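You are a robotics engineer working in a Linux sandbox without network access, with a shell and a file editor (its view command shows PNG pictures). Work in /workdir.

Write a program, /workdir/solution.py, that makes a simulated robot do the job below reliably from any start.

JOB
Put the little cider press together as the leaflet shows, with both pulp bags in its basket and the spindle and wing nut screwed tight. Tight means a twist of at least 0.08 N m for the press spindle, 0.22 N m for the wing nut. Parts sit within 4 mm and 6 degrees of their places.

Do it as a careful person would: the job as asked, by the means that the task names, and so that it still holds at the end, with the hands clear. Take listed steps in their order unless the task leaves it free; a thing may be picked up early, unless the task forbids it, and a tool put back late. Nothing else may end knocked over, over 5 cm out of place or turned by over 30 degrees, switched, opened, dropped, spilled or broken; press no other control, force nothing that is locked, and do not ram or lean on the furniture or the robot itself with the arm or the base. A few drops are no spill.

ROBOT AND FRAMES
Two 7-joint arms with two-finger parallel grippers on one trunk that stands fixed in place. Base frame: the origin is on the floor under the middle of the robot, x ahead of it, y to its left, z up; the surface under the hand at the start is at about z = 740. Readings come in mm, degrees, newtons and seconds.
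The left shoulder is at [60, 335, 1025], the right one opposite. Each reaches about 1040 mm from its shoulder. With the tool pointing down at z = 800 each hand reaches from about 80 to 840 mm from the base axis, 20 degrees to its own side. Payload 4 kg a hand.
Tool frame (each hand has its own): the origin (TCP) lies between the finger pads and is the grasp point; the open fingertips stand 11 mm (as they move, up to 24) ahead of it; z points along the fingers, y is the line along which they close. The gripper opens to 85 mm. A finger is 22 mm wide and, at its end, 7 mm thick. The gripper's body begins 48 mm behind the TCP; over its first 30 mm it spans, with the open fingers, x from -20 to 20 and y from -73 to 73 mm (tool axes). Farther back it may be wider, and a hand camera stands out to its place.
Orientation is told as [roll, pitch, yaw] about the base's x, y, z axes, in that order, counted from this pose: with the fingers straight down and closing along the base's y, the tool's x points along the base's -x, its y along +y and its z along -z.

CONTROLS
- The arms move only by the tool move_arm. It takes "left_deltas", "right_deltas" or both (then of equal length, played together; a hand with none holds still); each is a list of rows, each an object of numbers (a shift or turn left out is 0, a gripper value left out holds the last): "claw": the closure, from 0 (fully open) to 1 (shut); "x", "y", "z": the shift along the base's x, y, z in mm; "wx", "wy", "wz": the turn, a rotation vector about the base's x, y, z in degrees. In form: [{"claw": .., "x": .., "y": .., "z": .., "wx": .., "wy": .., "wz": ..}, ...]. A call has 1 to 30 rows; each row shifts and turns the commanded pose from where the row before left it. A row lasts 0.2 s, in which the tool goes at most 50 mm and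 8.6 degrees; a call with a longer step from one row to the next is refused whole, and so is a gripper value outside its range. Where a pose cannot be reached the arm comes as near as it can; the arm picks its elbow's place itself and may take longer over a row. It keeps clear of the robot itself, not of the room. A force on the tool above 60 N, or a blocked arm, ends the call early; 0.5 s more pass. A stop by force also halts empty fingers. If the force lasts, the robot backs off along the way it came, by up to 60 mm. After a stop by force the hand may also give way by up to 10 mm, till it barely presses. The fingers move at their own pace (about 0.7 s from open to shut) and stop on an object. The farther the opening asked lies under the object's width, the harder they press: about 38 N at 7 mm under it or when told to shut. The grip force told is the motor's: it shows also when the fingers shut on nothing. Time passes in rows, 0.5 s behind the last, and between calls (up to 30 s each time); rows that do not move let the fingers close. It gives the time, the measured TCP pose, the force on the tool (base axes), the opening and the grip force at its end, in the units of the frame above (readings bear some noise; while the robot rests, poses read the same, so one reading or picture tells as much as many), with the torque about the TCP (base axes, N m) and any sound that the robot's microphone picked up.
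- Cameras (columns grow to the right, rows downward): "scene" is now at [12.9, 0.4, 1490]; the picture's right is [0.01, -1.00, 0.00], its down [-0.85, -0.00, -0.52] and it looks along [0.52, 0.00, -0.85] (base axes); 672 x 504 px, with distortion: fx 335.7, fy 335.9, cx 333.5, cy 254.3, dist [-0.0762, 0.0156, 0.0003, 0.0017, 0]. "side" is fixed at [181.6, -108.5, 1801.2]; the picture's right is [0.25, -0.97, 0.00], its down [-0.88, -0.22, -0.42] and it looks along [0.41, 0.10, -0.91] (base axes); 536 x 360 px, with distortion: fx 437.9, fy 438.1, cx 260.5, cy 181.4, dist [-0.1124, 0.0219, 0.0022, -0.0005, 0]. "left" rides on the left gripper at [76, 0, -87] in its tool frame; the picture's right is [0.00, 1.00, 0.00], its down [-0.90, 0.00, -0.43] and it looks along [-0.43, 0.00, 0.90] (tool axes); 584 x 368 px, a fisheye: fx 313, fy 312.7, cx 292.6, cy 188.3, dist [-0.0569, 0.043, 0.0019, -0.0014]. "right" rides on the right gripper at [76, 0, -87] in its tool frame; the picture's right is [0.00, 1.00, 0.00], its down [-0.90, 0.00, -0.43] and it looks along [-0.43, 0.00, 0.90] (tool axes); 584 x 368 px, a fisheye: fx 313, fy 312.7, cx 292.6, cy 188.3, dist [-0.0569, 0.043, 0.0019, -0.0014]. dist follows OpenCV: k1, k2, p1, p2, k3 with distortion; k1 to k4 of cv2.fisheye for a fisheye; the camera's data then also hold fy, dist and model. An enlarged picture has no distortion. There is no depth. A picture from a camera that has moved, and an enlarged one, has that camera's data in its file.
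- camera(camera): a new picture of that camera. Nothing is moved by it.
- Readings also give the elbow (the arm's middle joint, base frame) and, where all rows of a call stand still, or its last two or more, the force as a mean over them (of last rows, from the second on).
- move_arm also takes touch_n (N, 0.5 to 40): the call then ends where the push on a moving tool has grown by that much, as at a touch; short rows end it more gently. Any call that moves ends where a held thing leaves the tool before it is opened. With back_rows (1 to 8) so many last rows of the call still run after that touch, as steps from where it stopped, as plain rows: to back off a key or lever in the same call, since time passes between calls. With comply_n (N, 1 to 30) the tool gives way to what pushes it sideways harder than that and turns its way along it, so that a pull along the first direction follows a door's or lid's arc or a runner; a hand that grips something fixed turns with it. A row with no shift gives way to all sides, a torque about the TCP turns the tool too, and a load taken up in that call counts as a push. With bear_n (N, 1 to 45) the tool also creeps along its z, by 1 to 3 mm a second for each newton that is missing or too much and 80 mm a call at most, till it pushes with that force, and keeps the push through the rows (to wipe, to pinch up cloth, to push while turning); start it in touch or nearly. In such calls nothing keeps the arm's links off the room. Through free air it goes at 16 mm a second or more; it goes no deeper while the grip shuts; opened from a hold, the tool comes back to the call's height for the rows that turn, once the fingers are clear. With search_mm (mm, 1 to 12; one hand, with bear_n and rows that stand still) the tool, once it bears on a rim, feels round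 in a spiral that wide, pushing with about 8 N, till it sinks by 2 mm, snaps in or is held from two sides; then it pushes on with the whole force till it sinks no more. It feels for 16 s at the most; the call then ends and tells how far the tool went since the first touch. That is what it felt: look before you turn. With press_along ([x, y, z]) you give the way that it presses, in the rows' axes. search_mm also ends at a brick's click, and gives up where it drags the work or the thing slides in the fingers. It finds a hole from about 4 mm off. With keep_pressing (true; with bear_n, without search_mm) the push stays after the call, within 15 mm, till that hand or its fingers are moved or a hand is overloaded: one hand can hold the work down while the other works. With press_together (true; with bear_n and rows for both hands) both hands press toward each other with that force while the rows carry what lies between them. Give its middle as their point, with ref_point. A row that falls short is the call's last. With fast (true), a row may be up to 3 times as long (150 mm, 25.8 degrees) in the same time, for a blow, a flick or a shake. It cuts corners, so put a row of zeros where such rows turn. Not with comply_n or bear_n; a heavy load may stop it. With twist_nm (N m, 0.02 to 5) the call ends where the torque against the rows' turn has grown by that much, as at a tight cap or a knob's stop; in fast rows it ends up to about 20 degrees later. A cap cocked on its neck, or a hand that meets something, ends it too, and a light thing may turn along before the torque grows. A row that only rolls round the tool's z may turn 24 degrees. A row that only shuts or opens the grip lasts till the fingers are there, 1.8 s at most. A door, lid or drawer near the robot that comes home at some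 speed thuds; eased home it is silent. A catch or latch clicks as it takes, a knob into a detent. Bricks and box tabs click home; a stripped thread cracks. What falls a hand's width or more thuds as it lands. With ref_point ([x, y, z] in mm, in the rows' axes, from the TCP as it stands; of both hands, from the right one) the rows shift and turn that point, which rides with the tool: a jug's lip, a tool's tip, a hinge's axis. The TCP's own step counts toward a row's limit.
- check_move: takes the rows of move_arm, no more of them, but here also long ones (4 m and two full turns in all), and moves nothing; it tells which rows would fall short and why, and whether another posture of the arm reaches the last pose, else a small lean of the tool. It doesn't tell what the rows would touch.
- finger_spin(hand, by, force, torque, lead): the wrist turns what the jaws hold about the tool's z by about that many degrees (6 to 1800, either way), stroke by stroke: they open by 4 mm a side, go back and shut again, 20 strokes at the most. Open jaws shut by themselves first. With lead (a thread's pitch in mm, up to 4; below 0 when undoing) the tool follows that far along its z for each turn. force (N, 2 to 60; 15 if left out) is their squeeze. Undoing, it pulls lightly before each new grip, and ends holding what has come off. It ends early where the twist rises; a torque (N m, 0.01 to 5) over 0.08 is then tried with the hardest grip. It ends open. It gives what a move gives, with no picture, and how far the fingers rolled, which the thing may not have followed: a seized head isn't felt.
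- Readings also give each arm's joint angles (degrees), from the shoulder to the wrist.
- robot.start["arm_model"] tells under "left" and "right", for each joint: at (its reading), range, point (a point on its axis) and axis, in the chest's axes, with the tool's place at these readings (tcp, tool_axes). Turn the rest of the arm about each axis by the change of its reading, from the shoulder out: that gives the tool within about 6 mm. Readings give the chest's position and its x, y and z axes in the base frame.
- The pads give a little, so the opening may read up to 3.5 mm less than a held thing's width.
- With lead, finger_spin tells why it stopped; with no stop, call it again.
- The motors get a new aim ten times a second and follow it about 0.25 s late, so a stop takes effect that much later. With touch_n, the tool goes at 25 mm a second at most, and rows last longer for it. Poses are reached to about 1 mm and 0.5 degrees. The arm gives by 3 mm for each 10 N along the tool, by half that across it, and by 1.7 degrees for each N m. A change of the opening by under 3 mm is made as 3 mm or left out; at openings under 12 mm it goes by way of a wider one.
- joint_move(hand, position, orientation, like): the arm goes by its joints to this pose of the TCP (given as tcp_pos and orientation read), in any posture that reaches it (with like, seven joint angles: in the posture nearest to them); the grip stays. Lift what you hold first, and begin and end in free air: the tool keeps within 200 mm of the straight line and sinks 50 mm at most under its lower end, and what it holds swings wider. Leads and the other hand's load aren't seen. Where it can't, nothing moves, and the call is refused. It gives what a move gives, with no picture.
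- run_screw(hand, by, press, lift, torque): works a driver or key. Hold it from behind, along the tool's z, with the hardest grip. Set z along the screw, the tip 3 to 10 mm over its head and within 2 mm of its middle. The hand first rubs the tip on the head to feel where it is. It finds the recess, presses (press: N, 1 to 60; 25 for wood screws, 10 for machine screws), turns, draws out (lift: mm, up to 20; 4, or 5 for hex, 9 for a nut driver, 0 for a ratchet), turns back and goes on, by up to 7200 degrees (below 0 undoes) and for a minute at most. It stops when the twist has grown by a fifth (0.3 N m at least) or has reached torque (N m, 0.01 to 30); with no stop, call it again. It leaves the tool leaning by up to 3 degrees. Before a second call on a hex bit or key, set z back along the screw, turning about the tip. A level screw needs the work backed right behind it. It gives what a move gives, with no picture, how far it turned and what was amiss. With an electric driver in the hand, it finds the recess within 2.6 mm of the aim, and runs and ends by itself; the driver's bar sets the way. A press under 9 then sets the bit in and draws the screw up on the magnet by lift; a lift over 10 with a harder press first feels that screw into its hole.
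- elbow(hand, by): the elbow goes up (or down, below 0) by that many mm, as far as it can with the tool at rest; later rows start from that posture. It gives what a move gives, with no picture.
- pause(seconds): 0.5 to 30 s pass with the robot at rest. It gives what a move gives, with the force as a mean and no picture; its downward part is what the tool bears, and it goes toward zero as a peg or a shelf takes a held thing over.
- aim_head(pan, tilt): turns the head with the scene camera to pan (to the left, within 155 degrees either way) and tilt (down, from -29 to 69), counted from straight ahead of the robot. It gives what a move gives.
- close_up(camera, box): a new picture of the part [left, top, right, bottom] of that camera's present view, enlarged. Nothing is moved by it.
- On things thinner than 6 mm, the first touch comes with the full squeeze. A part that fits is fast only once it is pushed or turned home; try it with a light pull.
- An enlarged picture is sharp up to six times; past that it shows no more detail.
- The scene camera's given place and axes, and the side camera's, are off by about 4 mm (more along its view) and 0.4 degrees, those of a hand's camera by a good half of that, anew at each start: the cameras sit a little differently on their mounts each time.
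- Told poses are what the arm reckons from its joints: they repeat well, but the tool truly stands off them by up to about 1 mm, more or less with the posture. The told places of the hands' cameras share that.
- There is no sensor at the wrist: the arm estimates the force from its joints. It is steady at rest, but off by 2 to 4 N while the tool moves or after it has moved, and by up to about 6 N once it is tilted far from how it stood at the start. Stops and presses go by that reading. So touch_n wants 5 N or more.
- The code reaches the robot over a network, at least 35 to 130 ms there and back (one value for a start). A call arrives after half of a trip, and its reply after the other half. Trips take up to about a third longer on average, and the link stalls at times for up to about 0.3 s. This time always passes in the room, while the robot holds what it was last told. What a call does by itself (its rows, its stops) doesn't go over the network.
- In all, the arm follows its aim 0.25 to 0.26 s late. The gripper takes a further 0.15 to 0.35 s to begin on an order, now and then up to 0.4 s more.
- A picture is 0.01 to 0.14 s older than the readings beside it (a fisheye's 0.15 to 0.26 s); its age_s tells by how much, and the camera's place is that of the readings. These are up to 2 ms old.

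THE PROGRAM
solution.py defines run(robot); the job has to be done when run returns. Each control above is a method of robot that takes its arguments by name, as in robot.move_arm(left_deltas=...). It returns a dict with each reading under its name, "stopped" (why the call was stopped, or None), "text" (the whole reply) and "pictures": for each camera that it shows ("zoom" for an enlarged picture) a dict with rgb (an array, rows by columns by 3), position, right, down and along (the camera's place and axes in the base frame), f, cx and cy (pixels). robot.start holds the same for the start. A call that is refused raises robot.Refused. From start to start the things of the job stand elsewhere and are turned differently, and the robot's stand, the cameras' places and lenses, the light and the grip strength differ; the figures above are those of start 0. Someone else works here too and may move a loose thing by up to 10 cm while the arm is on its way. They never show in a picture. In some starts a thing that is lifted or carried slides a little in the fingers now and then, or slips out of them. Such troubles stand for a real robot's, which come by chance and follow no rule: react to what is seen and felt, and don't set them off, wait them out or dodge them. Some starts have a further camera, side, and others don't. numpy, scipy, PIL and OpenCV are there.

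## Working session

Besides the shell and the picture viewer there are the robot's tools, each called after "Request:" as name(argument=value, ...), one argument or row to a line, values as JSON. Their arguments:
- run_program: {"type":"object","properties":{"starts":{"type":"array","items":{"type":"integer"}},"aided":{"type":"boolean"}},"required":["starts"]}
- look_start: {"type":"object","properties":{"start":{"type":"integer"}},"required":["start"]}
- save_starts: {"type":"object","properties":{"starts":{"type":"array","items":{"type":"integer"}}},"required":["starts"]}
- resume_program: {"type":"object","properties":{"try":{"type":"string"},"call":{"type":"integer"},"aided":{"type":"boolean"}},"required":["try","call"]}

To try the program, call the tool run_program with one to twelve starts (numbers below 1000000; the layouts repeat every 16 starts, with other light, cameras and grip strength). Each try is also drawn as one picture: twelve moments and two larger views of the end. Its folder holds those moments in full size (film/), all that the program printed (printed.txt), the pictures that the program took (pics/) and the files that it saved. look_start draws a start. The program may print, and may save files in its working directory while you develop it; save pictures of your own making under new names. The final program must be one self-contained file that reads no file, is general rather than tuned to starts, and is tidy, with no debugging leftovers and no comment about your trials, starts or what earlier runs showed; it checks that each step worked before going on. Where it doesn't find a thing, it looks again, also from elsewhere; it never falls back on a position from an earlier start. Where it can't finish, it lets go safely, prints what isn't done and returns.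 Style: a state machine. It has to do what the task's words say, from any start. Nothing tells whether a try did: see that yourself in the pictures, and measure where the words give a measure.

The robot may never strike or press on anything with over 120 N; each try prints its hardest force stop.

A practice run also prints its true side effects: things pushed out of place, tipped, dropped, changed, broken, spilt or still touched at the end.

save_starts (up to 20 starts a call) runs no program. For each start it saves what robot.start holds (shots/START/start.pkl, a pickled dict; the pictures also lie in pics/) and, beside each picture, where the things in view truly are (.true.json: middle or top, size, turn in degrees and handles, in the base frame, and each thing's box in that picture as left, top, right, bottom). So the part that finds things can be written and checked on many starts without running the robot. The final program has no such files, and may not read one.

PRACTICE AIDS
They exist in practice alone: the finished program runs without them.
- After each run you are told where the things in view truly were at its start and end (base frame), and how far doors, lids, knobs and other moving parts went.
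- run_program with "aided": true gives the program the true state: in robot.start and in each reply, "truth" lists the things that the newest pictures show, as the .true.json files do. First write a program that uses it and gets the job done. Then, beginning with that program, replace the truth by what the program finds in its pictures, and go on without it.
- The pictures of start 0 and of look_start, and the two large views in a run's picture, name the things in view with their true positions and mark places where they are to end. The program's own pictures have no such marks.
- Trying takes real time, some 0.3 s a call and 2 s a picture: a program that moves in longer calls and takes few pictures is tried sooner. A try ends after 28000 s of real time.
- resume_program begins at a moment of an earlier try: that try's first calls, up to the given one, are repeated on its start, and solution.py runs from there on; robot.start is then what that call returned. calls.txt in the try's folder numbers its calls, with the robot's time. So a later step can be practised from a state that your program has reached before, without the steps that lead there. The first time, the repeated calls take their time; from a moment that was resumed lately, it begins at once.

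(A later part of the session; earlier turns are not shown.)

```bash
cd /workdir; cat src/c_parts.py src/d_arm.py
```

```text
# ---------------------------------------------------------------- the parts, each in its own frame with z = 0 at its foot

TOOL_DOWN = np.diag([-1.0, 1.0, -1.0])
SOCKET_RADIUS = 55.3
SOCKET_BEARINGS = [22.5 + 45 * k for k in range(8)]
PAN_FLOOR, PAN_TOP, HOOP_TOP, SPINDLE_TOP = 36.0, 54.0, 157.0, 204.5
SPINDLE_LENGTH = 182.0
BAG_FLAT, BAG_HEIGHT = -17.5, 104.0
ALL_ROUND = tuple(range(0, 360, 30))


def fingertip(opening):
    """How far the fingertips stand ahead of the TCP."""
    return float(np.interp(opening, [12, 25, 42, 64, 85], [24, 23.6, 22, 17.7, 11]))


@dataclass(frozen=True)
class Grip:
    """Where the fingertips meet a part, the hand's yaw there, and the part's width between the pads."""
    tip: tuple
    yaw: float
    width: float
    gap: float = 8.0

    @property
    def opening(self):
        return self.width + 2 * self.gap

    @property
    def tool(self):
        """The tool in the part's frame."""
        return Pose(self.tip + UP * fingertip(self.width), turn_z(self.yaw) @ TOOL_DOWN)

    def centred(self, hold):
        """A part's pose in the tool's frame once the pads have squared it up."""
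        tip = hold(self.tip)
        return hold.turned_about(tip, swing(hold.R @ heading(self.yaw + 90), vec(0, 1, 0))).shifted(vec(0, -tip[1], 0))


def both_ways(tip, yaw, width, gap=8.0):
    return [Grip(tip, yaw + half_turn, width, gap) for half_turn in (0, 180)]


class Kind:
    """A sort of thing.

    shape is its outline and bulk the room it takes; paint tells how much a colour is like its own; it looks the
    same after a turn by period (0: it is round); grips serve to put it into the press, spare grips only to move it.
    """

    def __init__(self, name, shape, paint, period, bulk=None, grips=(), spare_grips=(), lift=15.0, rest=Pose()):
        self.name, self.shape, self.paint, self.period, self.rest = name, shape, paint, period, rest
        self.grips, self.spare_grips, self.lift = list(grips), list(spare_grips), lift
        self.bulk = bulk or [prism for prism in shape if prism.solid]
        self.corners = np.vstack([prism.corners for prism in self.bulk])
        self.middle = (self.corners.min(0) + self.corners.max(0)) / 2
        self.radius = float(np.linalg.norm(self.corners - self.middle, axis=1).max())
        self.skin = skin(self.bulk, 7)

    @property
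    def turns(self):
        return tuple(range(0, 360, self.period)) if self.period else ALL_ROUND


def red_paint(light, warm, red):
    return ramp(red - 0.5 * warm, 0.12, 0.28)


def wood_paint(light, warm, red):
    return ramp(warm, 0.2, 0.4) * ramp(red - 0.5 * warm, 0.08, 0.02)


def pale_paint(light, warm, red):
    return ramp(warm, 0.08, 0.2) * ramp(warm, 0.85, 0.65) * ramp(red - 0.5 * warm, 0.02, -0.03)


def walnut_paint(light, warm, red):
    return ramp(warm, 0.1, 0.22) * ramp(red - 0.5 * warm, -0.05, -0.01) * ramp(red - 0.5 * warm, 0.25, 0.15)


def brass_paint(light, warm, red):
    return ramp(warm, 0.35, 0.7) * ramp(red - 0.5 * warm, -0.02, -0.1)


def iron_paint(light, warm, red):
    return ramp(light, -0.35, -0.65) * ramp(warm, 0.3, 0.15)


SOCKETS = [Prism(turned(wall, angle), PAN_FLOOR, PAN_TOP, 2.5, foot=False, contrast=(1, 0, 0.5))
           for angle in SOCKET_BEARINGS for wall in (
    rectangle(60.7, 64.0, -20.2, 20.2), rectangle(46.6, 49.9, -17.2, 17.2),
    rectangle(49.9, 60.7, 17.6, 20.2), rectangle(49.9, 60.7, -20.2, -17.6))]
RIM = [Prism(circle(94, 96), 28, 52, 4, solid=False, contrast=(0, 0, 1.3))]
SPOUT = Prism(rectangle(-17, 17, -118, -93), 30, 46, contrast=(0, 0, 1.3))
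RACK_SLOTS = [Pose.at(x, y, 6) for x in (27.5, -27.5) for y in (-75, -25, 25, 75)]
IN_HOLDER = Pose.at(z=4)

PAN = Kind("pan", RIM + [SPOUT], red_paint, 360, bulk=[Prism(circle(94, 24), 24, PAN_TOP), SPOUT])
LEAFLET = Kind("leaflet", [Prism([[0, 0], [170, 0], [158, 278]], -215, 215, 6)], None, 360,
               rest=Pose(R=turn([90, 0, 0])))
RACK = Kind("rack", [Prism(rectangle(-50, 50, -105, 105), 0, 26, 4)], wood_paint, 180)
HOLDER = Kind("spindle holder", [Prism(rectangle(-22, 22, -22, 22), 0, 40)], wood_paint, 90)
STAVE = Kind("stave", [Prism(rectangle(-5, 5, -17, 17), 0, 115.5, 1, most=12),
                       Prism(rectangle(-3.4, 3.4, -15.4, 15.4), 115.5, 118, 0.7, foot=False, creases=True, most=10)],
             wood_paint, 180, bulk=[Prism(rectangle(-5, 5, -17, 17), 0, 118)], grips=both_ways((0, 0, 88), 90, 10, 7), lift=28)
HOOP = Kind("hoop", [Prism(circle(67.5, 72), 0, 18.5, 4, solid=False, creases=True),
                     Prism(circle(53.5, 72), 15, 18.5, 4, hole=True, creases=True)],
            iron_paint, 0,
            bulk=[Prism(turned(np.vstack([arc(67.5, -10, 10, 3), arc(53.5, 10, -10, 2)]), angle), 0, 18.5)
                  for angle in range(0, 360, 20)],
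            grips=[grip for angle in ALL_ROUND
                   for grip in both_ways((*(60.5 * heading(angle))[:2], 7.5), angle + 90, 13.5)])
SPINDLE = Kind("spindle", [Prism(circle(7, 24), 13.5, SPINDLE_LENGTH - 2, 2), Prism(circle(5, 24), 3, SPINDLE_LENGTH, 2)],
               None, 0, grips=[Grip((0, 0, SPINDLE_LENGTH - 32), angle, 14, 10) for angle in ALL_ROUND], lift=42)
BAG = Kind("pulp bag", [Prism(np.vstack([arc(43.6, -69.6, 69.6, 13) - [26.5, 0], [[-17, 34.5], [-17, -34.5]]]), 4, 101.7)],
           pale_paint, 360,
           bulk=[Prism(np.vstack([arc(44.5, -70, 70, 9) - [26.8, 0], [[-17.7, 35], [-17.7, -35]]]), 0, 104)],
           grips=both_ways((-1, -23, 90), 90, 33, 10), spare_grips=both_ways((0, 0, 78), 90, 35, 12))
BOARD = Kind("board", [Prism(arc(47.6, -88.8, 88.8, 25), 0, 12), Prism(rectangle(15.5, 45.5, -6, 6), 12, 27, 2)],
             pale_paint, 360, grips=both_ways((31, 0, 14), 0, 12))
BLOCK = Kind("block", [Prism(rectangle(-28, 28, -11, 11), 0, 24, 2)], walnut_paint, 180,
             grips=both_ways((0, 0, 9), 90, 56, 7), spare_grips=both_ways((0, 0, 6), 0, 22, 10))
WASHER = Kind("washer", [Prism(circle(28.5), 0, 8, 2.5, solid=False, creases=True),
                         Prism(circle(9.3, 24), 7, 8, 2, hole=True, creases=True)],
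              None, 0, bulk=[Prism(circle(28.5, 16), 0, 8)], grips=[Grip((0, 0, 1.8), angle, 57) for angle in ALL_ROUND])
NUT = Kind("wing nut", [Prism(circle(16, 36), 0, 24, 2), Prism(circle(7.2, 24), 12, 24, 2, hole=True)] + [
    Prism(turned(rectangle(inner, outer, -4.2, 4.2), angle), low, high, 2) for angle in (0, 180)
    for inner, outer, low, high in ((15, 27, 4, 27), (27, 39, 8, 32), (39, 50, 14, 34.5))],
    brass_paint, 180, grips=both_ways((0, 0, 6), 0, 32, 9))


def stocked_rack(slots):
    """The rack as it looks with staves in these slots."""
    staves = [Prism(rectangle(-5, 5, -17, 17) + slot.p[:2], 26, 123) for slot in slots]
    return Kind("rack", RACK.shape + staves, wood_paint, 180 if len(slots) == len(RACK_SLOTS) else 360)


@dataclass(eq=False)
class Seat:
    """A part's place in the pan's frame.

    The part waits at hover above it, which it nears from the side if aside is given, and is let go at release.
    """
    kind: Kind
    pose: Pose
    hover: float
    release: float = 0.0
    aside: tuple = (0, 0, 0)


def leaflet_steps():
    """The seats in the leaflet's order; those of one step may be filled in any order."""
    return [
        [Seat(STAVE, Pose.at(yaw=angle) * Pose.at(SOCKET_RADIUS, 0, PAN_FLOOR), 22) for angle in SOCKET_BEARINGS],
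        [Seat(HOOP, Pose.at(z=HOOP_TOP - 18.5), 22, release=8)],
        [Seat(SPINDLE, Pose.at(z=SPINDLE_TOP - SPINDLE_LENGTH), 36, release=11)],
        [Seat(BAG, Pose.at(27 * s, 0, PAN_FLOOR, 90 - 90 * s), 126, release=32.5, aside=(16 * s, 0, 0)) for s in (1, -1)],
        [Seat(BOARD, Pose.at(0.6 * s, 0, 140, 90 - 90 * s), 22, aside=(16 * s, 0, 0)) for s in (1, -1)],
        [Seat(BLOCK, Pose.at(0, 21.5 * s, 152), 20, aside=(0, 16 * s, 0)) for s in (1, -1)],
        [Seat(WASHER, Pose.at(z=176), 33)],
        [Seat(NUT, Pose.at(z=184), 25, release=17)]]


class Thing:
    """A thing at its place. With a carrier (the rack, the holder, the pan or a hand) it moves as that does."""

    def __init__(self, kind, pose, carrier=None):
        self.kind, self.seat = kind, None
        self.put(pose, carrier)

    def put(self, pose, carrier=None):
        self.carrier, self.local = carrier, carrier.pose.inverse() * pose if carrier else pose

    @property
    def pose(self):
        return self.carrier.pose * self.local if self.carrier else self.local

    @property
    def middle(self):
        return self.pose(self.kind.middle)

    @property
    def corners(self):
        return self.pose(self.kind.corners)

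    @property
    def body(self):
        return self.kind.bulk, self.pose

# ---------------------------------------------------------------- the arms

CAMERA = Pose((75.6, 0, -86.5), np.array([[0, 1, 0], [-0.9027, 0, -0.4302], [-0.4302, 0, 0.9027]]).T)
WRIST_TO_TCP = 309.5
UPPER_ARM, FOREARM = 420.8, 314.4
LONGEST_REACH = 724.0
FULLY_OPEN = 85.0


class Trouble(Exception):
    """A step did not go as planned."""


class Lost(Trouble):
    """The held part has left the fingers."""


def finger_prisms(opening):
    """Fingers and palm in the tool's frame."""
    inner, tip = opening / 2, fingertip(opening)
    pieces = [(11, inner, inner + 8, tip - 20, tip), (11, inner, inner + 11, tip - 38, tip - 20),
              (15, inner + 1, inner + 25, tip - 52, tip - 35), (19, 0.5 * inner + 6, 50 + 0.5 * inner, -80, tip - 52)]
    return [Prism(rectangle(-x, x, *sorted((s * y0, s * y1))), z0, z1, 10) for s in (1, -1)
            for x, y0, y1, z0, z1 in pieces] + [Prism(rectangle(-20, 20, -35, 35), -80, -48, 10)]


@functools.cache
def hand_skin(opening):
    """Points all over fingers, palm, camera and wrist, in the tool's frame."""
    hull = [Prism(rectangle(-62, 105, -24, 24), -115, -74), Prism(circle(45, 12), -300, -80),
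            Prism(rectangle(0, 86, -47, 47), -166, -134)]
    return np.vstack([skin(finger_prisms(opening), 8), skin(hull, 13)])


class Stance:
    """A place of the tool: its TCP, its yaw counted through whole turns, and its lean as a level rotation vector."""

    def __init__(self, p, yaw, lean=(0, 0, 0)):
        self.p, self.yaw, self.lean = np.array(p, float), float(yaw), np.array(lean, float)

    @staticmethod
    def of(pose, near_yaw):
        lean = swing(-UP, pose.R[:, 2])
        yaw = bearing(turn(-lean) @ -pose.R[:, 0])
        return Stance(pose.p, near_yaw + wrap(yaw - near_yaw), lean)

    @property
    def pose(self):
        return Pose(self.p, turn(self.lean) @ turn_z(self.yaw) @ TOOL_DOWN)

    def shifted(self, by):
        return Stance(self.p + by, self.yaw, self.lean)

    def at_height(self, z):
        return self.shifted(UP * (z - self.p[2]))

    def angle_to(self, other):
        return float(np.hypot(other.yaw - self.yaw, norm(other.lean - self.lean)))

    def toward(self, other, share):
        return Stance(self.p + (other.p - self.p) * share, self.yaw + (other.yaw - self.yaw) * share,
                      self.lean + (other.lean - self.lean) * share)

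    def steps(self, other, length, angle):
        count = max(1, int(np.ceil(max(norm(other.p - self.p) / length, self.angle_to(other) / angle))))
        return [self.toward(other, (i + 1) / count) for i in range(count)]


def row_between(a, b):
    step = np.r_[b.p - a.p, turn_vector(b.pose.R @ a.pose.R.T)]
    return dict(zip(("x", "y", "z", "wx", "wy", "wz"), map(float, step)))


class Link:
    """The robot with its latest readings."""

    def __init__(self, robot):
        self.robot, self.readings = robot, dict(robot.start)

    def call(self, name, **arguments):
        try:
            reply = getattr(self.robot, name)(**arguments)
        except self.robot.Refused as refusal:
            raise Trouble(f"{name} was refused: {refusal}") from refusal
        self.readings.update(reply)
        return reply

    def enlarge(self, camera, whole, pixels):
        """An enlarged picture that holds these pixels of the camera's whole present view."""
        low, high = pixels.min(0).clip(0, whole.size - 30), pixels.max(0).clip(30, whole.size)
        box = np.r_[np.floor(low), np.ceil(np.maximum(high, low + 30))]
        return self.call("close_up", camera=camera, box=[int(b) for b in box])["pictures"]["zoom"]


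class Arm:
    def __init__(self, link, name):
        self.link, self.name, self.side = link, name, 1 if name == "left" else -1
        self.shoulder = vec(60, 335 * self.side, 1025)
        self.lens = link.robot.start["pictures"][name]
        self.mount = np.zeros(6)
        self.bias = np.zeros(3)
        self.load = self.grip = self.hold = None
        self.home = Stance((320, 450 * self.side, 1060), 60 * self.side)
        self.goal = self.stance

    def reading(self, name):
        return np.array(self.link.readings[f"{self.name}_{name}"], float)

    @property
    def opening(self):
        return float(self.reading("opening"))

    @property
    def pose(self):
        """The tool's measured pose, as the latest picture's camera data would tell it."""
        axes = Rotation.from_euler("xyz", self.reading("orientation"), degrees=True).as_matrix()
        return Pose(self.reading("tcp_pos") + self.bias, axes @ TOOL_DOWN)

    @property
    def stance(self):
        pose = self.pose
        forearm = bearing(self.wrist(pose) - self.reading("elbow"))
        return Stance.of(pose, forearm + self.side * (180 - self.reading("joint angles")[6]))

    @staticmethod
    def wrist(pose):
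        return pose.p - WRIST_TO_TCP * pose.R[:, 2]

    def roll(self, stance):
        """How far the hand is rolled from the stop of its last joint."""
        return self.side * (stance.yaw - bearing(self.wrist(stance.pose) - self.shoulder))

    def stance_for(self, pose):
        return Stance.of(pose, bearing(self.wrist(pose) - self.shoulder) + 175 * self.side)

    def stretch(self, stance):
        return norm(self.wrist(stance.pose) - self.shoulder)

    def reaches(self, stance, spare=0.0):
        """Whether the arm gets there, with so many mm of stretch and degrees of roll to spare."""
        pose = stance.pose
        span = self.wrist(pose) - self.shoulder
        length = norm(span)
        if not 260 < length < LONGEST_REACH - spare or not 8 + spare < self.roll(stance) < 338 - spare:
            return False
        bend = np.degrees(np.arccos((length ** 2 + FOREARM ** 2 - UPPER_ARM ** 2) / (2 * length * FOREARM)))
        forearm = turn(unit(np.cross(UP, span)) * bend) @ span
        return angle_between(forearm, pose.R[:, 2]) < 112

    def eased(self, stance, spare=1.0):
        """The stance, leaned toward the shoulder about the fingertips or the load's foot until it is within reach."""
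        pivot = stance.pose(self.load.local.p if self.load else vec(0, 0, 22))
        for _ in range(4):
            excess = self.stretch(stance) - (LONGEST_REACH - spare)
            if excess < 0.2:
                break
            axis = unit(np.cross(UP, self.shoulder - pivot))
            angle = np.degrees(excess / norm(self.wrist(stance.pose) - pivot))
            stance = Stance.of(stance.pose.turned_about(pivot, axis * angle), stance.yaw)
        roll = self.roll(stance)
        return Stance(stance.p, stance.yaw + self.side * (np.clip(roll, 9, 337) - roll), stance.lean)

    def outline(self, opening):
        """Points all over the hand and its load, in the tool's frame."""
        points = hand_skin(round(opening))
        return np.vstack([points, self.load.local(self.load.kind.skin)]) if self.load else points

    def play(self, rows, **options):
        """Sends rows. Gives whether they all ran."""
        for first in range(0, len(rows), 30):
            reply = self.link.call("move_arm", **{f"{self.name}_deltas": rows[first:first + 30]}, **options)
            if reply["stopped"] or options.get("bear_n"):
                self.goal = self.stance
            self.check_load()
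            if reply["stopped"]:
                return False
        return True

    def check_load(self):
        if self.load and self.opening < self.grip.width - 4.5:
            raise Lost(f"the {self.load.kind.name} has left the fingers")

    def rows(self, path, pace):
        rows, here = [], self.goal
        for stance in path:
            for step in here.steps(stance, pace, 8.0):
                rows.append(row_between(here, step))
                here = step
        self.goal = here
        return rows

    def move(self, *path):
        """Goes through free air along the stances."""
        measured = self.stance
        if norm(measured.p - self.goal.p) > 1.5 or measured.angle_to(self.goal) > 0.7:
            self.goal = measured
        if not self.play(self.rows(path, 40) + [{"x": 0.0}]):
            raise Trouble(f"the {self.name} arm was stopped: {self.link.readings['stopped']}")
        if norm(self.pose.p - self.goal.p) > 15 or self.stance.angle_to(self.goal) > 5:
            self.goal = self.stance
            raise Trouble(f"the {self.name} arm fell short")

    def settle(self, stance, within=0.4):
        """Goes to a nearby stance and takes out what the play in the joints leaves."""
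        for _ in range(4):
            measured = self.stance
            off = norm(measured.p - stance.p)
            if off < within and measured.angle_to(stance) < 0.35:
                break
            self.goal = measured
            self.play(self.rows([measured.toward(stance, 1 if off > 1.5 else 0.65)], 15) + [{"x": 0.0}])
        self.goal = stance

    def feel(self, *path, force=8.0, pace=4.5):
        """Goes slowly along the stances. Gives whether it got there without a touch."""
        return self.play(self.rows(path, pace), touch_n=force)

    def bear(self, force, rows=3, **options):
        self.play([{"x": 0.0}] * rows, bear_n=force, **options)

    @staticmethod
    def closure(opening):
        return float(np.interp(opening, [0, 12.4, 25.2, 42.4, 64.3, 85.2], [1, 0.85, 0.7, 0.5, 0.25, 0]))

    def set_opening(self, opening):
        self.play([{"claw": self.closure(opening)}])

    def look(self, points, screens=()):
        """An enlarged picture of the points from the hand's camera."""
        frame = self.pose * CAMERA
        whole = View(dict(self.lens, position=frame.p, right=frame.R[:, 0], down=frame.R[:, 1], along=frame.R[:, 2]))
        view = View(self.link.enlarge(self.name, whole, whole.project(points)), self.mount, screens)
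        view.tool = view.told * CAMERA.inverse()
        view.screens.append((finger_prisms(self.opening), view.tool))
        shift = view.tool.p - self.pose.p
        self.bias, self.goal = self.bias + shift, self.goal.shifted(shift)
        return view

    def facing(self, point, distance, roll):
        """The stance in which the camera looks at a point."""
        stance = Stance((0, 0, 0), bearing(point - self.shoulder) + self.side * roll)
        return self.eased(stance.shifted(point - (stance.pose * CAMERA)(vec(0, 0, distance))))
```

```bash
cd /workdir; cat src/e_search.py src/f_bench.py
```

```text
# ---------------------------------------------------------------- finding things

WORK_AREA = rectangle(240, 960, -640, 640)
SURE = 1.0


def within(outline, point, margin=0.0):
    return cv2.pointPolygonTest(outline.astype(np.float32), (float(point[0]), float(point[1])), True) >= margin


def gap_to(things, points):
    """How near the points come to any of the things, up to 60 mm."""
    gaps = np.full(len(points), 60.0)
    for thing in things:
        close = np.flatnonzero(((points - thing.middle) ** 2).sum(1) < (thing.kind.radius + 60) ** 2)
        local = thing.pose.inverse()(points[close])
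        beyond = np.maximum(thing.kind.corners.min(0) - local, local - thing.kind.corners.max(0)).max(1) > 40
        close, local = close[~beyond], local[~beyond]
        for prism in thing.kind.bulk if len(close) else ():
            gaps[close] = np.minimum(gaps[close], prism.distance(local))
    return gaps


class Search:
    """Looks in an enlarged picture for things that stand on a level, beside things that are known."""

    def __init__(self, view, level, known=()):
        self.view, self.level, self.known = view, level, list(known)
        scale = view.pixels_per_mm(view.on_level(view.size / 2, level))
        self.small = view.reduced(min(1.0, 1.1 / scale))
        self.scale = scale * self.small.focal[0] / view.focal[0]
        self.covered = np.zeros(self.small.rgb.shape[:2], np.uint8)
        for prisms, pose in view.screens + [thing.body for thing in known]:
            self.covered |= self.small.silhouette(prisms, pose)

    def take(self, *things):
        """Counts more things as known."""
        for thing in things:
            self.known.append(thing)
            self.covered |= self.small.silhouette(*thing.body)

    def standing(self, kind, rest, middle, yaw):
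        pose = Pose.at(yaw=yaw) * rest
        return pose.shifted(flat(middle - pose(kind.middle)) + UP * self.level)

    def paint(self, kind):
        margin = cv2.dilate(self.covered, np.ones((3, 3))) > 0
        return np.where(margin, 0, kind.paint(*self.small.colours())).astype(np.float32)

    def patches(self, kind, rest, paint):
        """The middles and sizes of the patches that have the kind's colour."""
        mask = cv2.morphologyEx((paint > 0.5).astype(np.uint8), cv2.MORPH_OPEN, np.ones((3, 3)))
        boxes = cv2.connectedComponentsWithStats(mask)[2][1:]
        for x, y, width, height, area in sorted(boxes, key=lambda box: -box[4])[:30]:
            middle = self.small.on_level((x + width / 2, y + height / 2), self.level + rest(kind.middle)[2])
            whole = self.small.silhouette(kind.bulk, self.standing(kind, rest, middle, 0)).sum()
            if within(WORK_AREA, middle, -60) and area > 0.15 * whole:
                yield middle, max(width, height) / self.scale / 2

    def matches(self, kind, rest, paint, middle, reach, yaws):
        """For each yaw, where near the middle the silhouette covers the colour best, and how well."""
        anchor = self.small.project(middle)
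        half, slack = int(kind.radius * self.scale * 1.4) + 8, int(reach * self.scale) + 1
        corner = np.round(anchor).astype(int) - half
        window = np.float32([[1, 0, slack - corner[0]], [0, 1, slack - corner[1]]]), (2 * (half + slack),) * 2
        colour = cv2.warpAffine(paint, *window)
        hopeful = cv2.warpAffine(paint + 0.4 * self.covered.astype(np.float32), *window, borderValue=0.4)
        for yaw in yaws:
            pose = self.standing(kind, rest, middle, yaw)
            inside, muted = (self.small.silhouette(prisms, pose, corner, (2 * half, 2 * half))
                             for prisms in (kind.bulk, [prism for prism in kind.shape if prism.mute]))
            ring = cv2.dilate(inside, np.ones((11, 11))) - cv2.dilate(inside, np.ones((3, 3)))
            inside, ring = inside > muted, ring > muted
            scores = sum(weight * cv2.matchTemplate(image, mask.astype(np.float32), cv2.TM_CCORR) / max(mask.sum(), 1)
                         for weight, image, mask in ((1, hopeful, inside), (-0.8, colour, ring)))
            _, score, _, place = cv2.minMaxLoc(scores)
            yield pose.shifted(self.small.on_level(anchor + place - slack, middle[2]) - middle), score

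    def dark_spots(self, height):
        """Where small dark spots lie on grey ground."""
        light, warm, _ = self.small.colours()
        dark = cv2.GaussianBlur(light, (0, 0), 12 * self.scale) - cv2.GaussianBlur(light, (0, 0), 2.5 * self.scale)
        dark[(self.covered > 0) | (cv2.GaussianBlur(warm, (0, 0), 4 * self.scale) > 0.15)] = 0
        rows, columns = np.nonzero((dark == cv2.dilate(dark, np.ones((21, 21)))) & (dark > 0.1))
        order = np.argsort(-dark[rows, columns])
        points = self.small.on_level(np.c_[columns, rows][order], self.level + height)
        return [point for point in points if within(WORK_AREA, point)][:30]

    def guesses(self, kind, rest, near, yaws):
        """Poses from which to fit a kind's outline, each with a score for its colour."""
        def scattered(point, score):
            points = [point, *around(point, 7)[:8], *around(point, 15)[:8]]
            return [(self.standing(kind, rest, point, 0), score) for point in points]

        if near is not None and not kind.period:
            return scattered(near, 0.45)
        if kind.paint is None:
            return [(self.standing(kind, rest, point, 0), 0.45) for point in self.dark_spots(kind.middle[2])]
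        paint, guesses = self.paint(kind), []
        for middle, reach in self.patches(kind, rest, paint) if near is None else [(near, 22)]:
            guesses += sorted(self.matches(kind, rest, paint, middle, reach, yaws), key=lambda g: -g[1])[:4]
        guesses = [guess for guess in sorted(guesses, key=lambda g: -g[1])[:8] if guess[1] > 0.3]
        if kind.period:
            return guesses
        return [guess for pose, score in guesses[:3] for guess in scattered(pose(kind.middle), score)]

    def leaflet(self):
        """The leaflet's foot is a long straight step from the table to bright paper. Gives its pose, if any."""
        light, covered = self.small.colours()[0], self.covered.astype(np.float32)
        grid = np.moveaxis(np.mgrid[520:1080:3, -600:750:3, 0:1].astype(float), 0, -1)[:, :, 0]
        feet = [(None, -np.inf)]
        for yaw in np.arange(-21, 22, 1.5):
            points = Pose.at(z=self.level, yaw=yaw)(grid)
            pixels = self.small.project(points)
            tone = sample(light, pixels)
            behind, before = np.roll(tone, -2, 0), np.roll(tone, 2, 0)
            step = ramp(behind - before, 0.05, 0.25) * ramp(behind, -0.1, 0.1) * (before > -2.5)
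            step = np.where(sample(covered, pixels) > 0, 0.5, step).astype(np.float32)[2:-2]
            shares, points = 1.6 * cv2.blur(step, (140, 1)) - 0.7 * cv2.blur(step, (164, 1)), points[2:-2]
            scores = np.where(shares > 0.6, shares - points[..., 0] / 1000, -np.inf)
            place = np.unravel_index(scores.argmax(), scores.shape)
            feet.append((Pose.at(*points[place], yaw) * LEAFLET.rest, scores[place]))
        return best(feet)[0]

    def find(self, kind, near=None, yaws=None, rest=None, shunned=()):
        """The best sighting of a kind, away from the shunned points, and its score, which is 2 if flawless."""
        rest = rest or kind.rest
        yaws = np.arange(0, max(kind.period, 1), 12) if yaws is None else yaws
        view = copy.copy(self.view)
        view.screens = view.screens + [thing.body for thing in self.known]
        reaches = (5, 3, 2) if self.small.size[0] > 0.7 * view.size[0] else (5, 3, 1.5, 0.8)
        sightings = [(None, 0.0)]
        for guess, score in self.guesses(kind, rest, near, yaws):
            pose, share = fit(view, kind.shape, guess, (6, 6, 0, 0, 0, 8 * bool(kind.period)), reaches)
            thing = Thing(kind, pose)
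            overlap = (gap_to(self.known, pose(kind.skin)) < 2).mean()
            if within(WORK_AREA, thing.middle) and all(norm(thing.middle - point) > 20 for point in shunned):
                sightings.append((thing, score + share - 3 * max(overlap - 0.03, 0)))
        return best(sightings)


def match_pan(view, shape, pose, depths=(0,)):
    """The pan's pose by its rim and its shape as built, from a guess that may be 20 mm and 20 degrees off."""
    rim = RIM + [replace(prism, mute=True) for prism in shape]
    rough = fit(view, rim, pose, (20, 20, 0, 0, 0, 0), (22, 14, 8, 5))[0]
    spreads = (6, 6, 8 * (len(depths) > 1), 0, 0, 8)
    fits = []
    for start, yaw, depth in itertools.product((rough, pose), (0, -9, 9, -18, 18), depths):
        guess = start.shifted(depth * unit(view.eye - start.p)) * Pose.at(yaw=yaw)
        fits.append(fit(view, shape, guess, spreads))
        if fits[-1][1] > 0.85:
            break
    return best(fits)


def match_load(view, kind, hold, pushed):
    """A held part's pose in the tool's frame, from the pose that it had there before."""
    pads = Pose.at(z=10)
    down = view.tool.R.T @ -UP

    def attempt(start, slide, tilt):
        guess = start.turned_about(pads.p, (0, tilt, 0)).shifted(slide * unit(down * [1, 0, 1]))
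        pose, share = fit(view, kind.shape, view.tool * guess, (0.7, 0.2, 1, 0.2, 0.3 + 0.7 * bool(tilt), 0.3),
                          (2, 1.2, 0.7), view.tool * pads, unseen=0.7, swell=0.5)
        return view.tool.inverse() * pose, share - 0.04 * bool(slide) - 0.06 * bool(tilt)

    found, share = best(attempt(hold, slide, 0) for slide in range(0, 28, 2))
    if pushed or share < 0.7:
        tilted = [attempt(start, slide, tilt) for start in (hold, found) for slide in (0, -3) for tilt in range(-8, 9, 2)]
        found, share = best([(found, share)] + tilted)
    return found


def match_seated(view, kind, place, axis):
    """A part's pose in or near its place, where it may have slid round the press's axis."""
    spreads = (1, 1, 1, 0.5, 0.5, 2 * bool(kind.period))
    fits = []
    for angle in (0, -4, 4, -8, 8, -12, 12, -17, 17, -22, 22) if kind in (BAG, BOARD, BLOCK) else (0,):
        pose, share = fit(view, kind.shape, place.turned_about(axis, UP * angle), spreads, (3, 1.5, 0.8), swell=0.4)
        fits.append((pose, share - 0.05 * bool(angle)))
    return best(fits)


def face_spout(views, pose):
    """The pan's pose, turned by whole sockets so that its spout lies where the views show red."""
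    def redness(guess):
        points = guess([(x, y, 44) for x in (-12, 0, 12) for y in (-103, -108, -113)])
        paints = [red_paint(*np.moveaxis(sample(np.dstack(view.colours()), view.project(points)), 1, 0))[view.shows(points)]
                  for view in views]
        return np.concatenate(paints + [[0.3]]).mean()

    return max((pose * Pose.at(yaw=45 * k) for k in range(8)), key=redness)


def adjust_mount(sightings, pan, pan_spreads):
    """How a hand's camera truly sits, and the pan's pose, from views of its sockets."""
    edges = [Edges(view, SOCKETS, pose, 0.8) for view, pose in sightings]
    spreads = np.r_[2.5, 2.5, 6, 0.25, 0.25, 0.25, pan_spreads]

    def misses(step):
        return np.concatenate([e.misses(pan.nudged(step[6:]), e.view.told.nudged(step[:6])) * e.weights for e in edges])

    step = solve(misses, spreads, 5.0)
    if np.median(np.abs(misses(step))) > 0.8:
        raise Trouble("the views of the pan do not agree")
    return step[:6], pan.nudged(step[6:])


# ---------------------------------------------------------------- what stands on the table

LOOSE_KINDS = (BAG, HOOP, BOARD, BLOCK, NUT, WASHER)
PARKED_HAND = Kind("parked hand", [Prism(circle(115, 12), 0, 700)], None, 0)
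NEAR = 12.0


class Bench:
    """The things on the table and the seats that they are to fill."""

    def __init__(self):
        self.level = 740.0
        self.steps = leaflet_steps()
        self.things, self.shunned = [], []
        self.pan = self.area = self.overview = None

    def of(self, kind):
        return [thing for thing in self.things if thing.kind is kind]

    def on(self, carrier):
        return [thing for thing in self.things if thing.carrier is carrier]

    def standing(self, but=None):
        """All things that no hand holds."""
        return [thing for thing in self.things if thing is not but and not isinstance(thing.carrier, Arm)]

    def screens(self, but=None):
        """The bodies that may hide a thing; the parts in the pan belong to its shape."""
        return [thing.body for thing in self.standing(but)
                if thing is not self.pan and not (but is self.pan and thing.carrier is but)]

    def press(self, sockets_only=False):
        """The shape of the pan with the parts in it."""
        shape = SOCKETS + RIM * (bool(self.on(self.pan)) and not sockets_only)
        for part in self.on(self.pan):
            shape += [prism.placed(part.local, mute=True) for prism in part.kind.bulk if part.kind is not STAVE]
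            if part.kind in (STAVE, HOOP, SPINDLE):
                shape += [prism.placed(part.local, step=3, mute=sockets_only) for prism in part.kind.shape]
        return shape

    def spare(self, kind):
        return [thing for thing in self.of(kind) if not thing.seat]

    def open_seats(self):
        """The seats that are still empty, step by step."""
        filled = [thing.seat for thing in self.things]
        steps = [[seat for seat in step if seat not in filled] for step in self.steps]
        return [step for step in steps if step]

    def lacks(self, kind):
        """How many things of a kind have yet to be found."""
        return max(sum(seat.kind is kind for step in self.steps for seat in step), 1) - len(self.of(kind))

    def looks(self, kind):
        """A kind as it now looks, which for the pan and the rack depends on the parts in them."""
        if kind is PAN and self.pan and self.on(self.pan):
            return Kind("pan", PAN.shape + [Prism(circle(63, 12), PAN_FLOOR, HOOP_TOP, mute=True)], red_paint, 360, PAN.bulk)
        if kind is not RACK:
            return kind
        return stocked_rack([stave.local for stave in self.on(self.of(RACK)[0])] if self.of(RACK) else RACK_SLOTS)

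    def add(self, kind, pose):
        thing = Thing(kind, pose)
        stock = {RACK: [(STAVE, slot) for slot in RACK_SLOTS], HOLDER: [(SPINDLE, IN_HOLDER)]}.get(kind, [])
        self.things += [thing] + [Thing(part, pose * place, thing) for part, place in stock]
        self.pan = thing if kind is PAN else self.pan
        return thing

    def discover(self, search, kind):
        """Looks for the things of a kind that have yet to be found. Gives whether one was."""
        lacking = self.lacks(kind)
        for _ in range(lacking):
            shunned = [point for sort, point in self.shunned if sort is kind]
            found, score = search.find(self.looks(kind), shunned=shunned)
            if score < SURE:
                break
            thing = self.add(kind, found.pose)
            search.take(thing, *self.on(thing))
        return self.lacks(kind) < lacking

    def follow(self, search, thing):
        """Looks whether the pan, the rack or the holder has been moved."""
        looks = self.looks(thing.kind)
        found, score = search.find(looks, near=thing.pose(looks.middle), yaws=[thing.pose.yaw])
        if score < SURE or norm(found.pose.p - thing.pose.p) > 10:
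            found, score = best([(found, score), search.find(looks)])
            if score >= SURE:
                turn_by = wrap(found.pose.yaw - thing.pose.yaw, looks.period)
                thing.put(Pose.at(*found.pose.p, thing.pose.yaw + turn_by))

    def survey(self, view):
        """Brings all places up to date from a picture of the whole table."""
        self.overview = view
        self.things = [thing for thing in self.things if thing.carrier or thing.kind not in LOOSE_KINDS]
        search = Search(view, self.level)
        for kind in (PAN, RACK, BAG, LEAFLET, HOLDER) + LOOSE_KINDS[1:]:
            for thing in self.of(kind) if kind not in LOOSE_KINDS else ():
                if kind is PAN or self.on(thing):
                    self.follow(search, thing)
                search.take(thing, *self.on(thing))
            if kind is not LEAFLET:
                self.discover(search, kind)
            elif self.lacks(kind) and (pose := search.leaflet()):
                search.take(self.add(kind, pose))
        corners = [thing.corners[:, :2] for thing in self.standing() if thing.kind is not LEAFLET]
        if corners and self.area is None:
            self.area = cv2.convexHull(np.vstack(corners).astype(np.float32))[:, 0]

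    def room(self, arm, points, but=None):
        """How near these points of an arm come to any thing or to the other, parked hand."""
        parked = Thing(PARKED_HAND, Pose.at(arm.home.p[0], -arm.home.p[1], self.level))
        return float(gap_to(self.standing(but) + [parked], points).min())

    def route(self, arm, goal, opening):
        """Three legs, up, across and down, each a list of stances with the room around the hand there."""
        before, after = arm.outline(arm.opening), arm.outline(opening)
        outlines = (before, np.vstack([before, after]), after)
        for height in (135, 175, 220, 265):
            tops = [end.shifted(UP * max(self.level + height - end.pose(outlines[1])[:, 2].min(), 0))
                    for end in (arm.goal, goal)]
            legs = [[arm.eased(stance) for stance in [a] + a.steps(b, 28, 7.5)]
                    for a, b in itertools.pairwise([arm.goal, *tops, goal])]
            if all(arm.reaches(stance) for leg in legs for stance in leg):
                up, across, down = ([(stance, self.room(arm, stance.pose(outline))) for stance in leg]
                                    for leg, outline in zip(legs, outlines))
                if min(room for _, room in across) >= NEAR and min(room for _, room in down) > 0:
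                    return up, across, down
        return None

    def free_spots(self, part):
        """Places where a part could be set down, the best first: among the other things, or on bare table beside them."""
        radius = np.linalg.norm((part.kind.corners - part.kind.middle)[:, :2], axis=1).max()
        grid = np.mgrid[260:900:20, -500:500:20].reshape(2, -1).T
        spots = np.array([vec(*p, self.level) for p in grid if within(self.area, p, -25)])
        rings = spots[:, None] + np.vstack([around(UP * 4, share * radius, 40) for share in (0.3, 0.7, 1)])
        gaps = gap_to(self.standing(part), rings.reshape(-1, 3)).reshape(rings.shape[:2]).min(1)
        clutter = self.overview.clutter(spots, radius + 15)
        costs = 100 * clutter - np.minimum(gaps, 45) + np.linalg.norm(spots - part.middle, axis=1) / 40
        for kind, point in self.shunned:
            costs += 50 * (kind is None) * (np.linalg.norm(spots - point, axis=1) < 2 * radius)
        return [spots[i] for i in np.argsort(costs)
                if gaps[i] > 8 and (clutter[i] < 0.04 or within(self.area, spots[i], radius - 10))]


# ---------------------------------------------------------------- choosing a grip

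@dataclass
class Plan:
    """An arm takes a part with the tool at a pose in the part's frame.

    With a seat, the goal is the part's pose in the pan's frame; without, it is a spot on the table.
    """
    arm: Arm
    part: Thing
    grip: Grip
    tool: Pose
    goal: Pose = None
    seat: Seat = None
    cost: float = 0.0

    @property
    def pick(self):
        return self.arm.stance_for(self.part.pose * self.tool)

    def over(self, rise):
        """The stance in which the fingertips stand so far above the part."""
        pick = self.pick
        return self.arm.eased(pick.shifted(UP * (rise + self.part.corners[:, 2].max() - pick.p[2] + 22)))


def strain(arm, stance, roll=175):
    """Grows as a stance nears the arm's limits."""
    return abs(arm.roll(stance) - roll) / 120 + max(arm.stretch(stance) - 690, 0) / 15


def grasps(bench, arm, part, grips, lean, ignored=None):
    """The ways in which an arm can take a part; with lean, the hand may lean to reach it."""
    for grip in grips:
        stance = upright = arm.stance_for(part.pose * grip.tool)
        if lean:
            stance = arm.eased(upright, spare=9)
            fingers = hand_skin(round(grip.width))
            stance = stance.shifted(UP * (upright.pose(fingers)[:, 2].min() - stance.pose(fingers)[:, 2].min()))
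        plan = Plan(arm, part, grip, part.pose.inverse() * stance.pose)
        if not arm.reaches(stance, 6) or not (lean or arm.reaches(stance.shifted(UP * part.kind.lift))):
            continue
        hand = stance.pose(hand_skin(round(grip.opening)))
        room = bench.room(arm, hand, ignored or part)
        if room > (0.5 if part.carrier else 3) and gap_to([part], hand).min() > 1.5 and norm(stance.lean) < 28:
            sideways = abs(stance.lean @ stance.pose.R[:, 0])
            plan.cost = strain(arm, stance) + max(18 - room, 0) / 3 + norm(stance.lean) / 8 + sideways / 3
            yield plan


def direct_plan(bench, arm, parts, seat, ignored=None):
    """The best way for an arm to take one of the parts straight to the seat, if there is one."""
    kind, pan, plans = seat.kind, bench.pan.pose, []
    neighbours = [thing.local.p for thing in bench.on(bench.pan) if kind is STAVE]
    roll = 175 + 100 * arm.side * (kind is NUT)
    for part in parts:
        for plan, yaw in itertools.product(grasps(bench, arm, part, kind.grips, False, ignored), kind.turns):
            goal = seat.pose * Pose.at(yaw=yaw)
            tool = goal.shifted(UP * seat.release) * plan.tool
            put = arm.stance_for(pan * tool)
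            if arm.reaches(put, 6) and arm.reaches(put.shifted(UP * min(seat.hover - seat.release, 40))):
                blind = sum(norm(flat(p - (tool * CAMERA).p)) < 55 for p in neighbours)
                cost = plan.cost + strain(arm, put, roll) + abs(put.yaw - plan.pick.yaw) / 200 + 3 * blind
                plans.append((Plan(arm, part, plan.grip, plan.tool, goal, seat, cost), put))
    for plan, put in sorted(plans, key=lambda pair: pair[0].cost):
        if bench.room(arm, put.shifted(UP * 3).pose(hand_skin(round(plan.grip.opening))), ignored or plan.part) > 0.3:
            return plan
    return None


def relay_plan(bench, arms, builder, parts, seat):
    """A way to set one of the parts down where the builder can take it to the seat, if there is one."""
    kind = seat.kind
    plans = [plan for arm in arms for part in parts
             for plan in grasps(bench, arm, part, kind.spare_grips + kind.grips, True)]
    for plan in sorted(plans, key=lambda plan: plan.cost)[:12]:
        arm, hand = plan.arm, hand_skin(round(plan.grip.opening))
        spots = [spot for spot in bench.free_spots(plan.part)
                 if all(norm(flat(spot - a.shoulder)) < 680 for a in (arm, builder))]
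        for spot in spots[:25]:
            choices = []
            for yaw in ALL_ROUND:
                goal = Pose.at(*spot, yaw) * Pose(-flat(kind.middle))
                put = arm.stance_for(goal * plan.tool)
                room = bench.room(arm, put.pose(hand), plan.part) if arm.reaches(put, 15) else 0
                onward = room > 6 and direct_plan(bench, builder, [Thing(kind, goal)], seat, plan.part)
                if onward:
                    cost = onward.cost + strain(arm, put) + max(18 - room, 0) / 3 + abs(put.yaw - plan.pick.yaw) / 200
                    choices.append(Plan(arm, plan.part, plan.grip, plan.tool, goal, None, cost))
            if choices:
                return min(choices, key=lambda choice: choice.cost)
    return None
```

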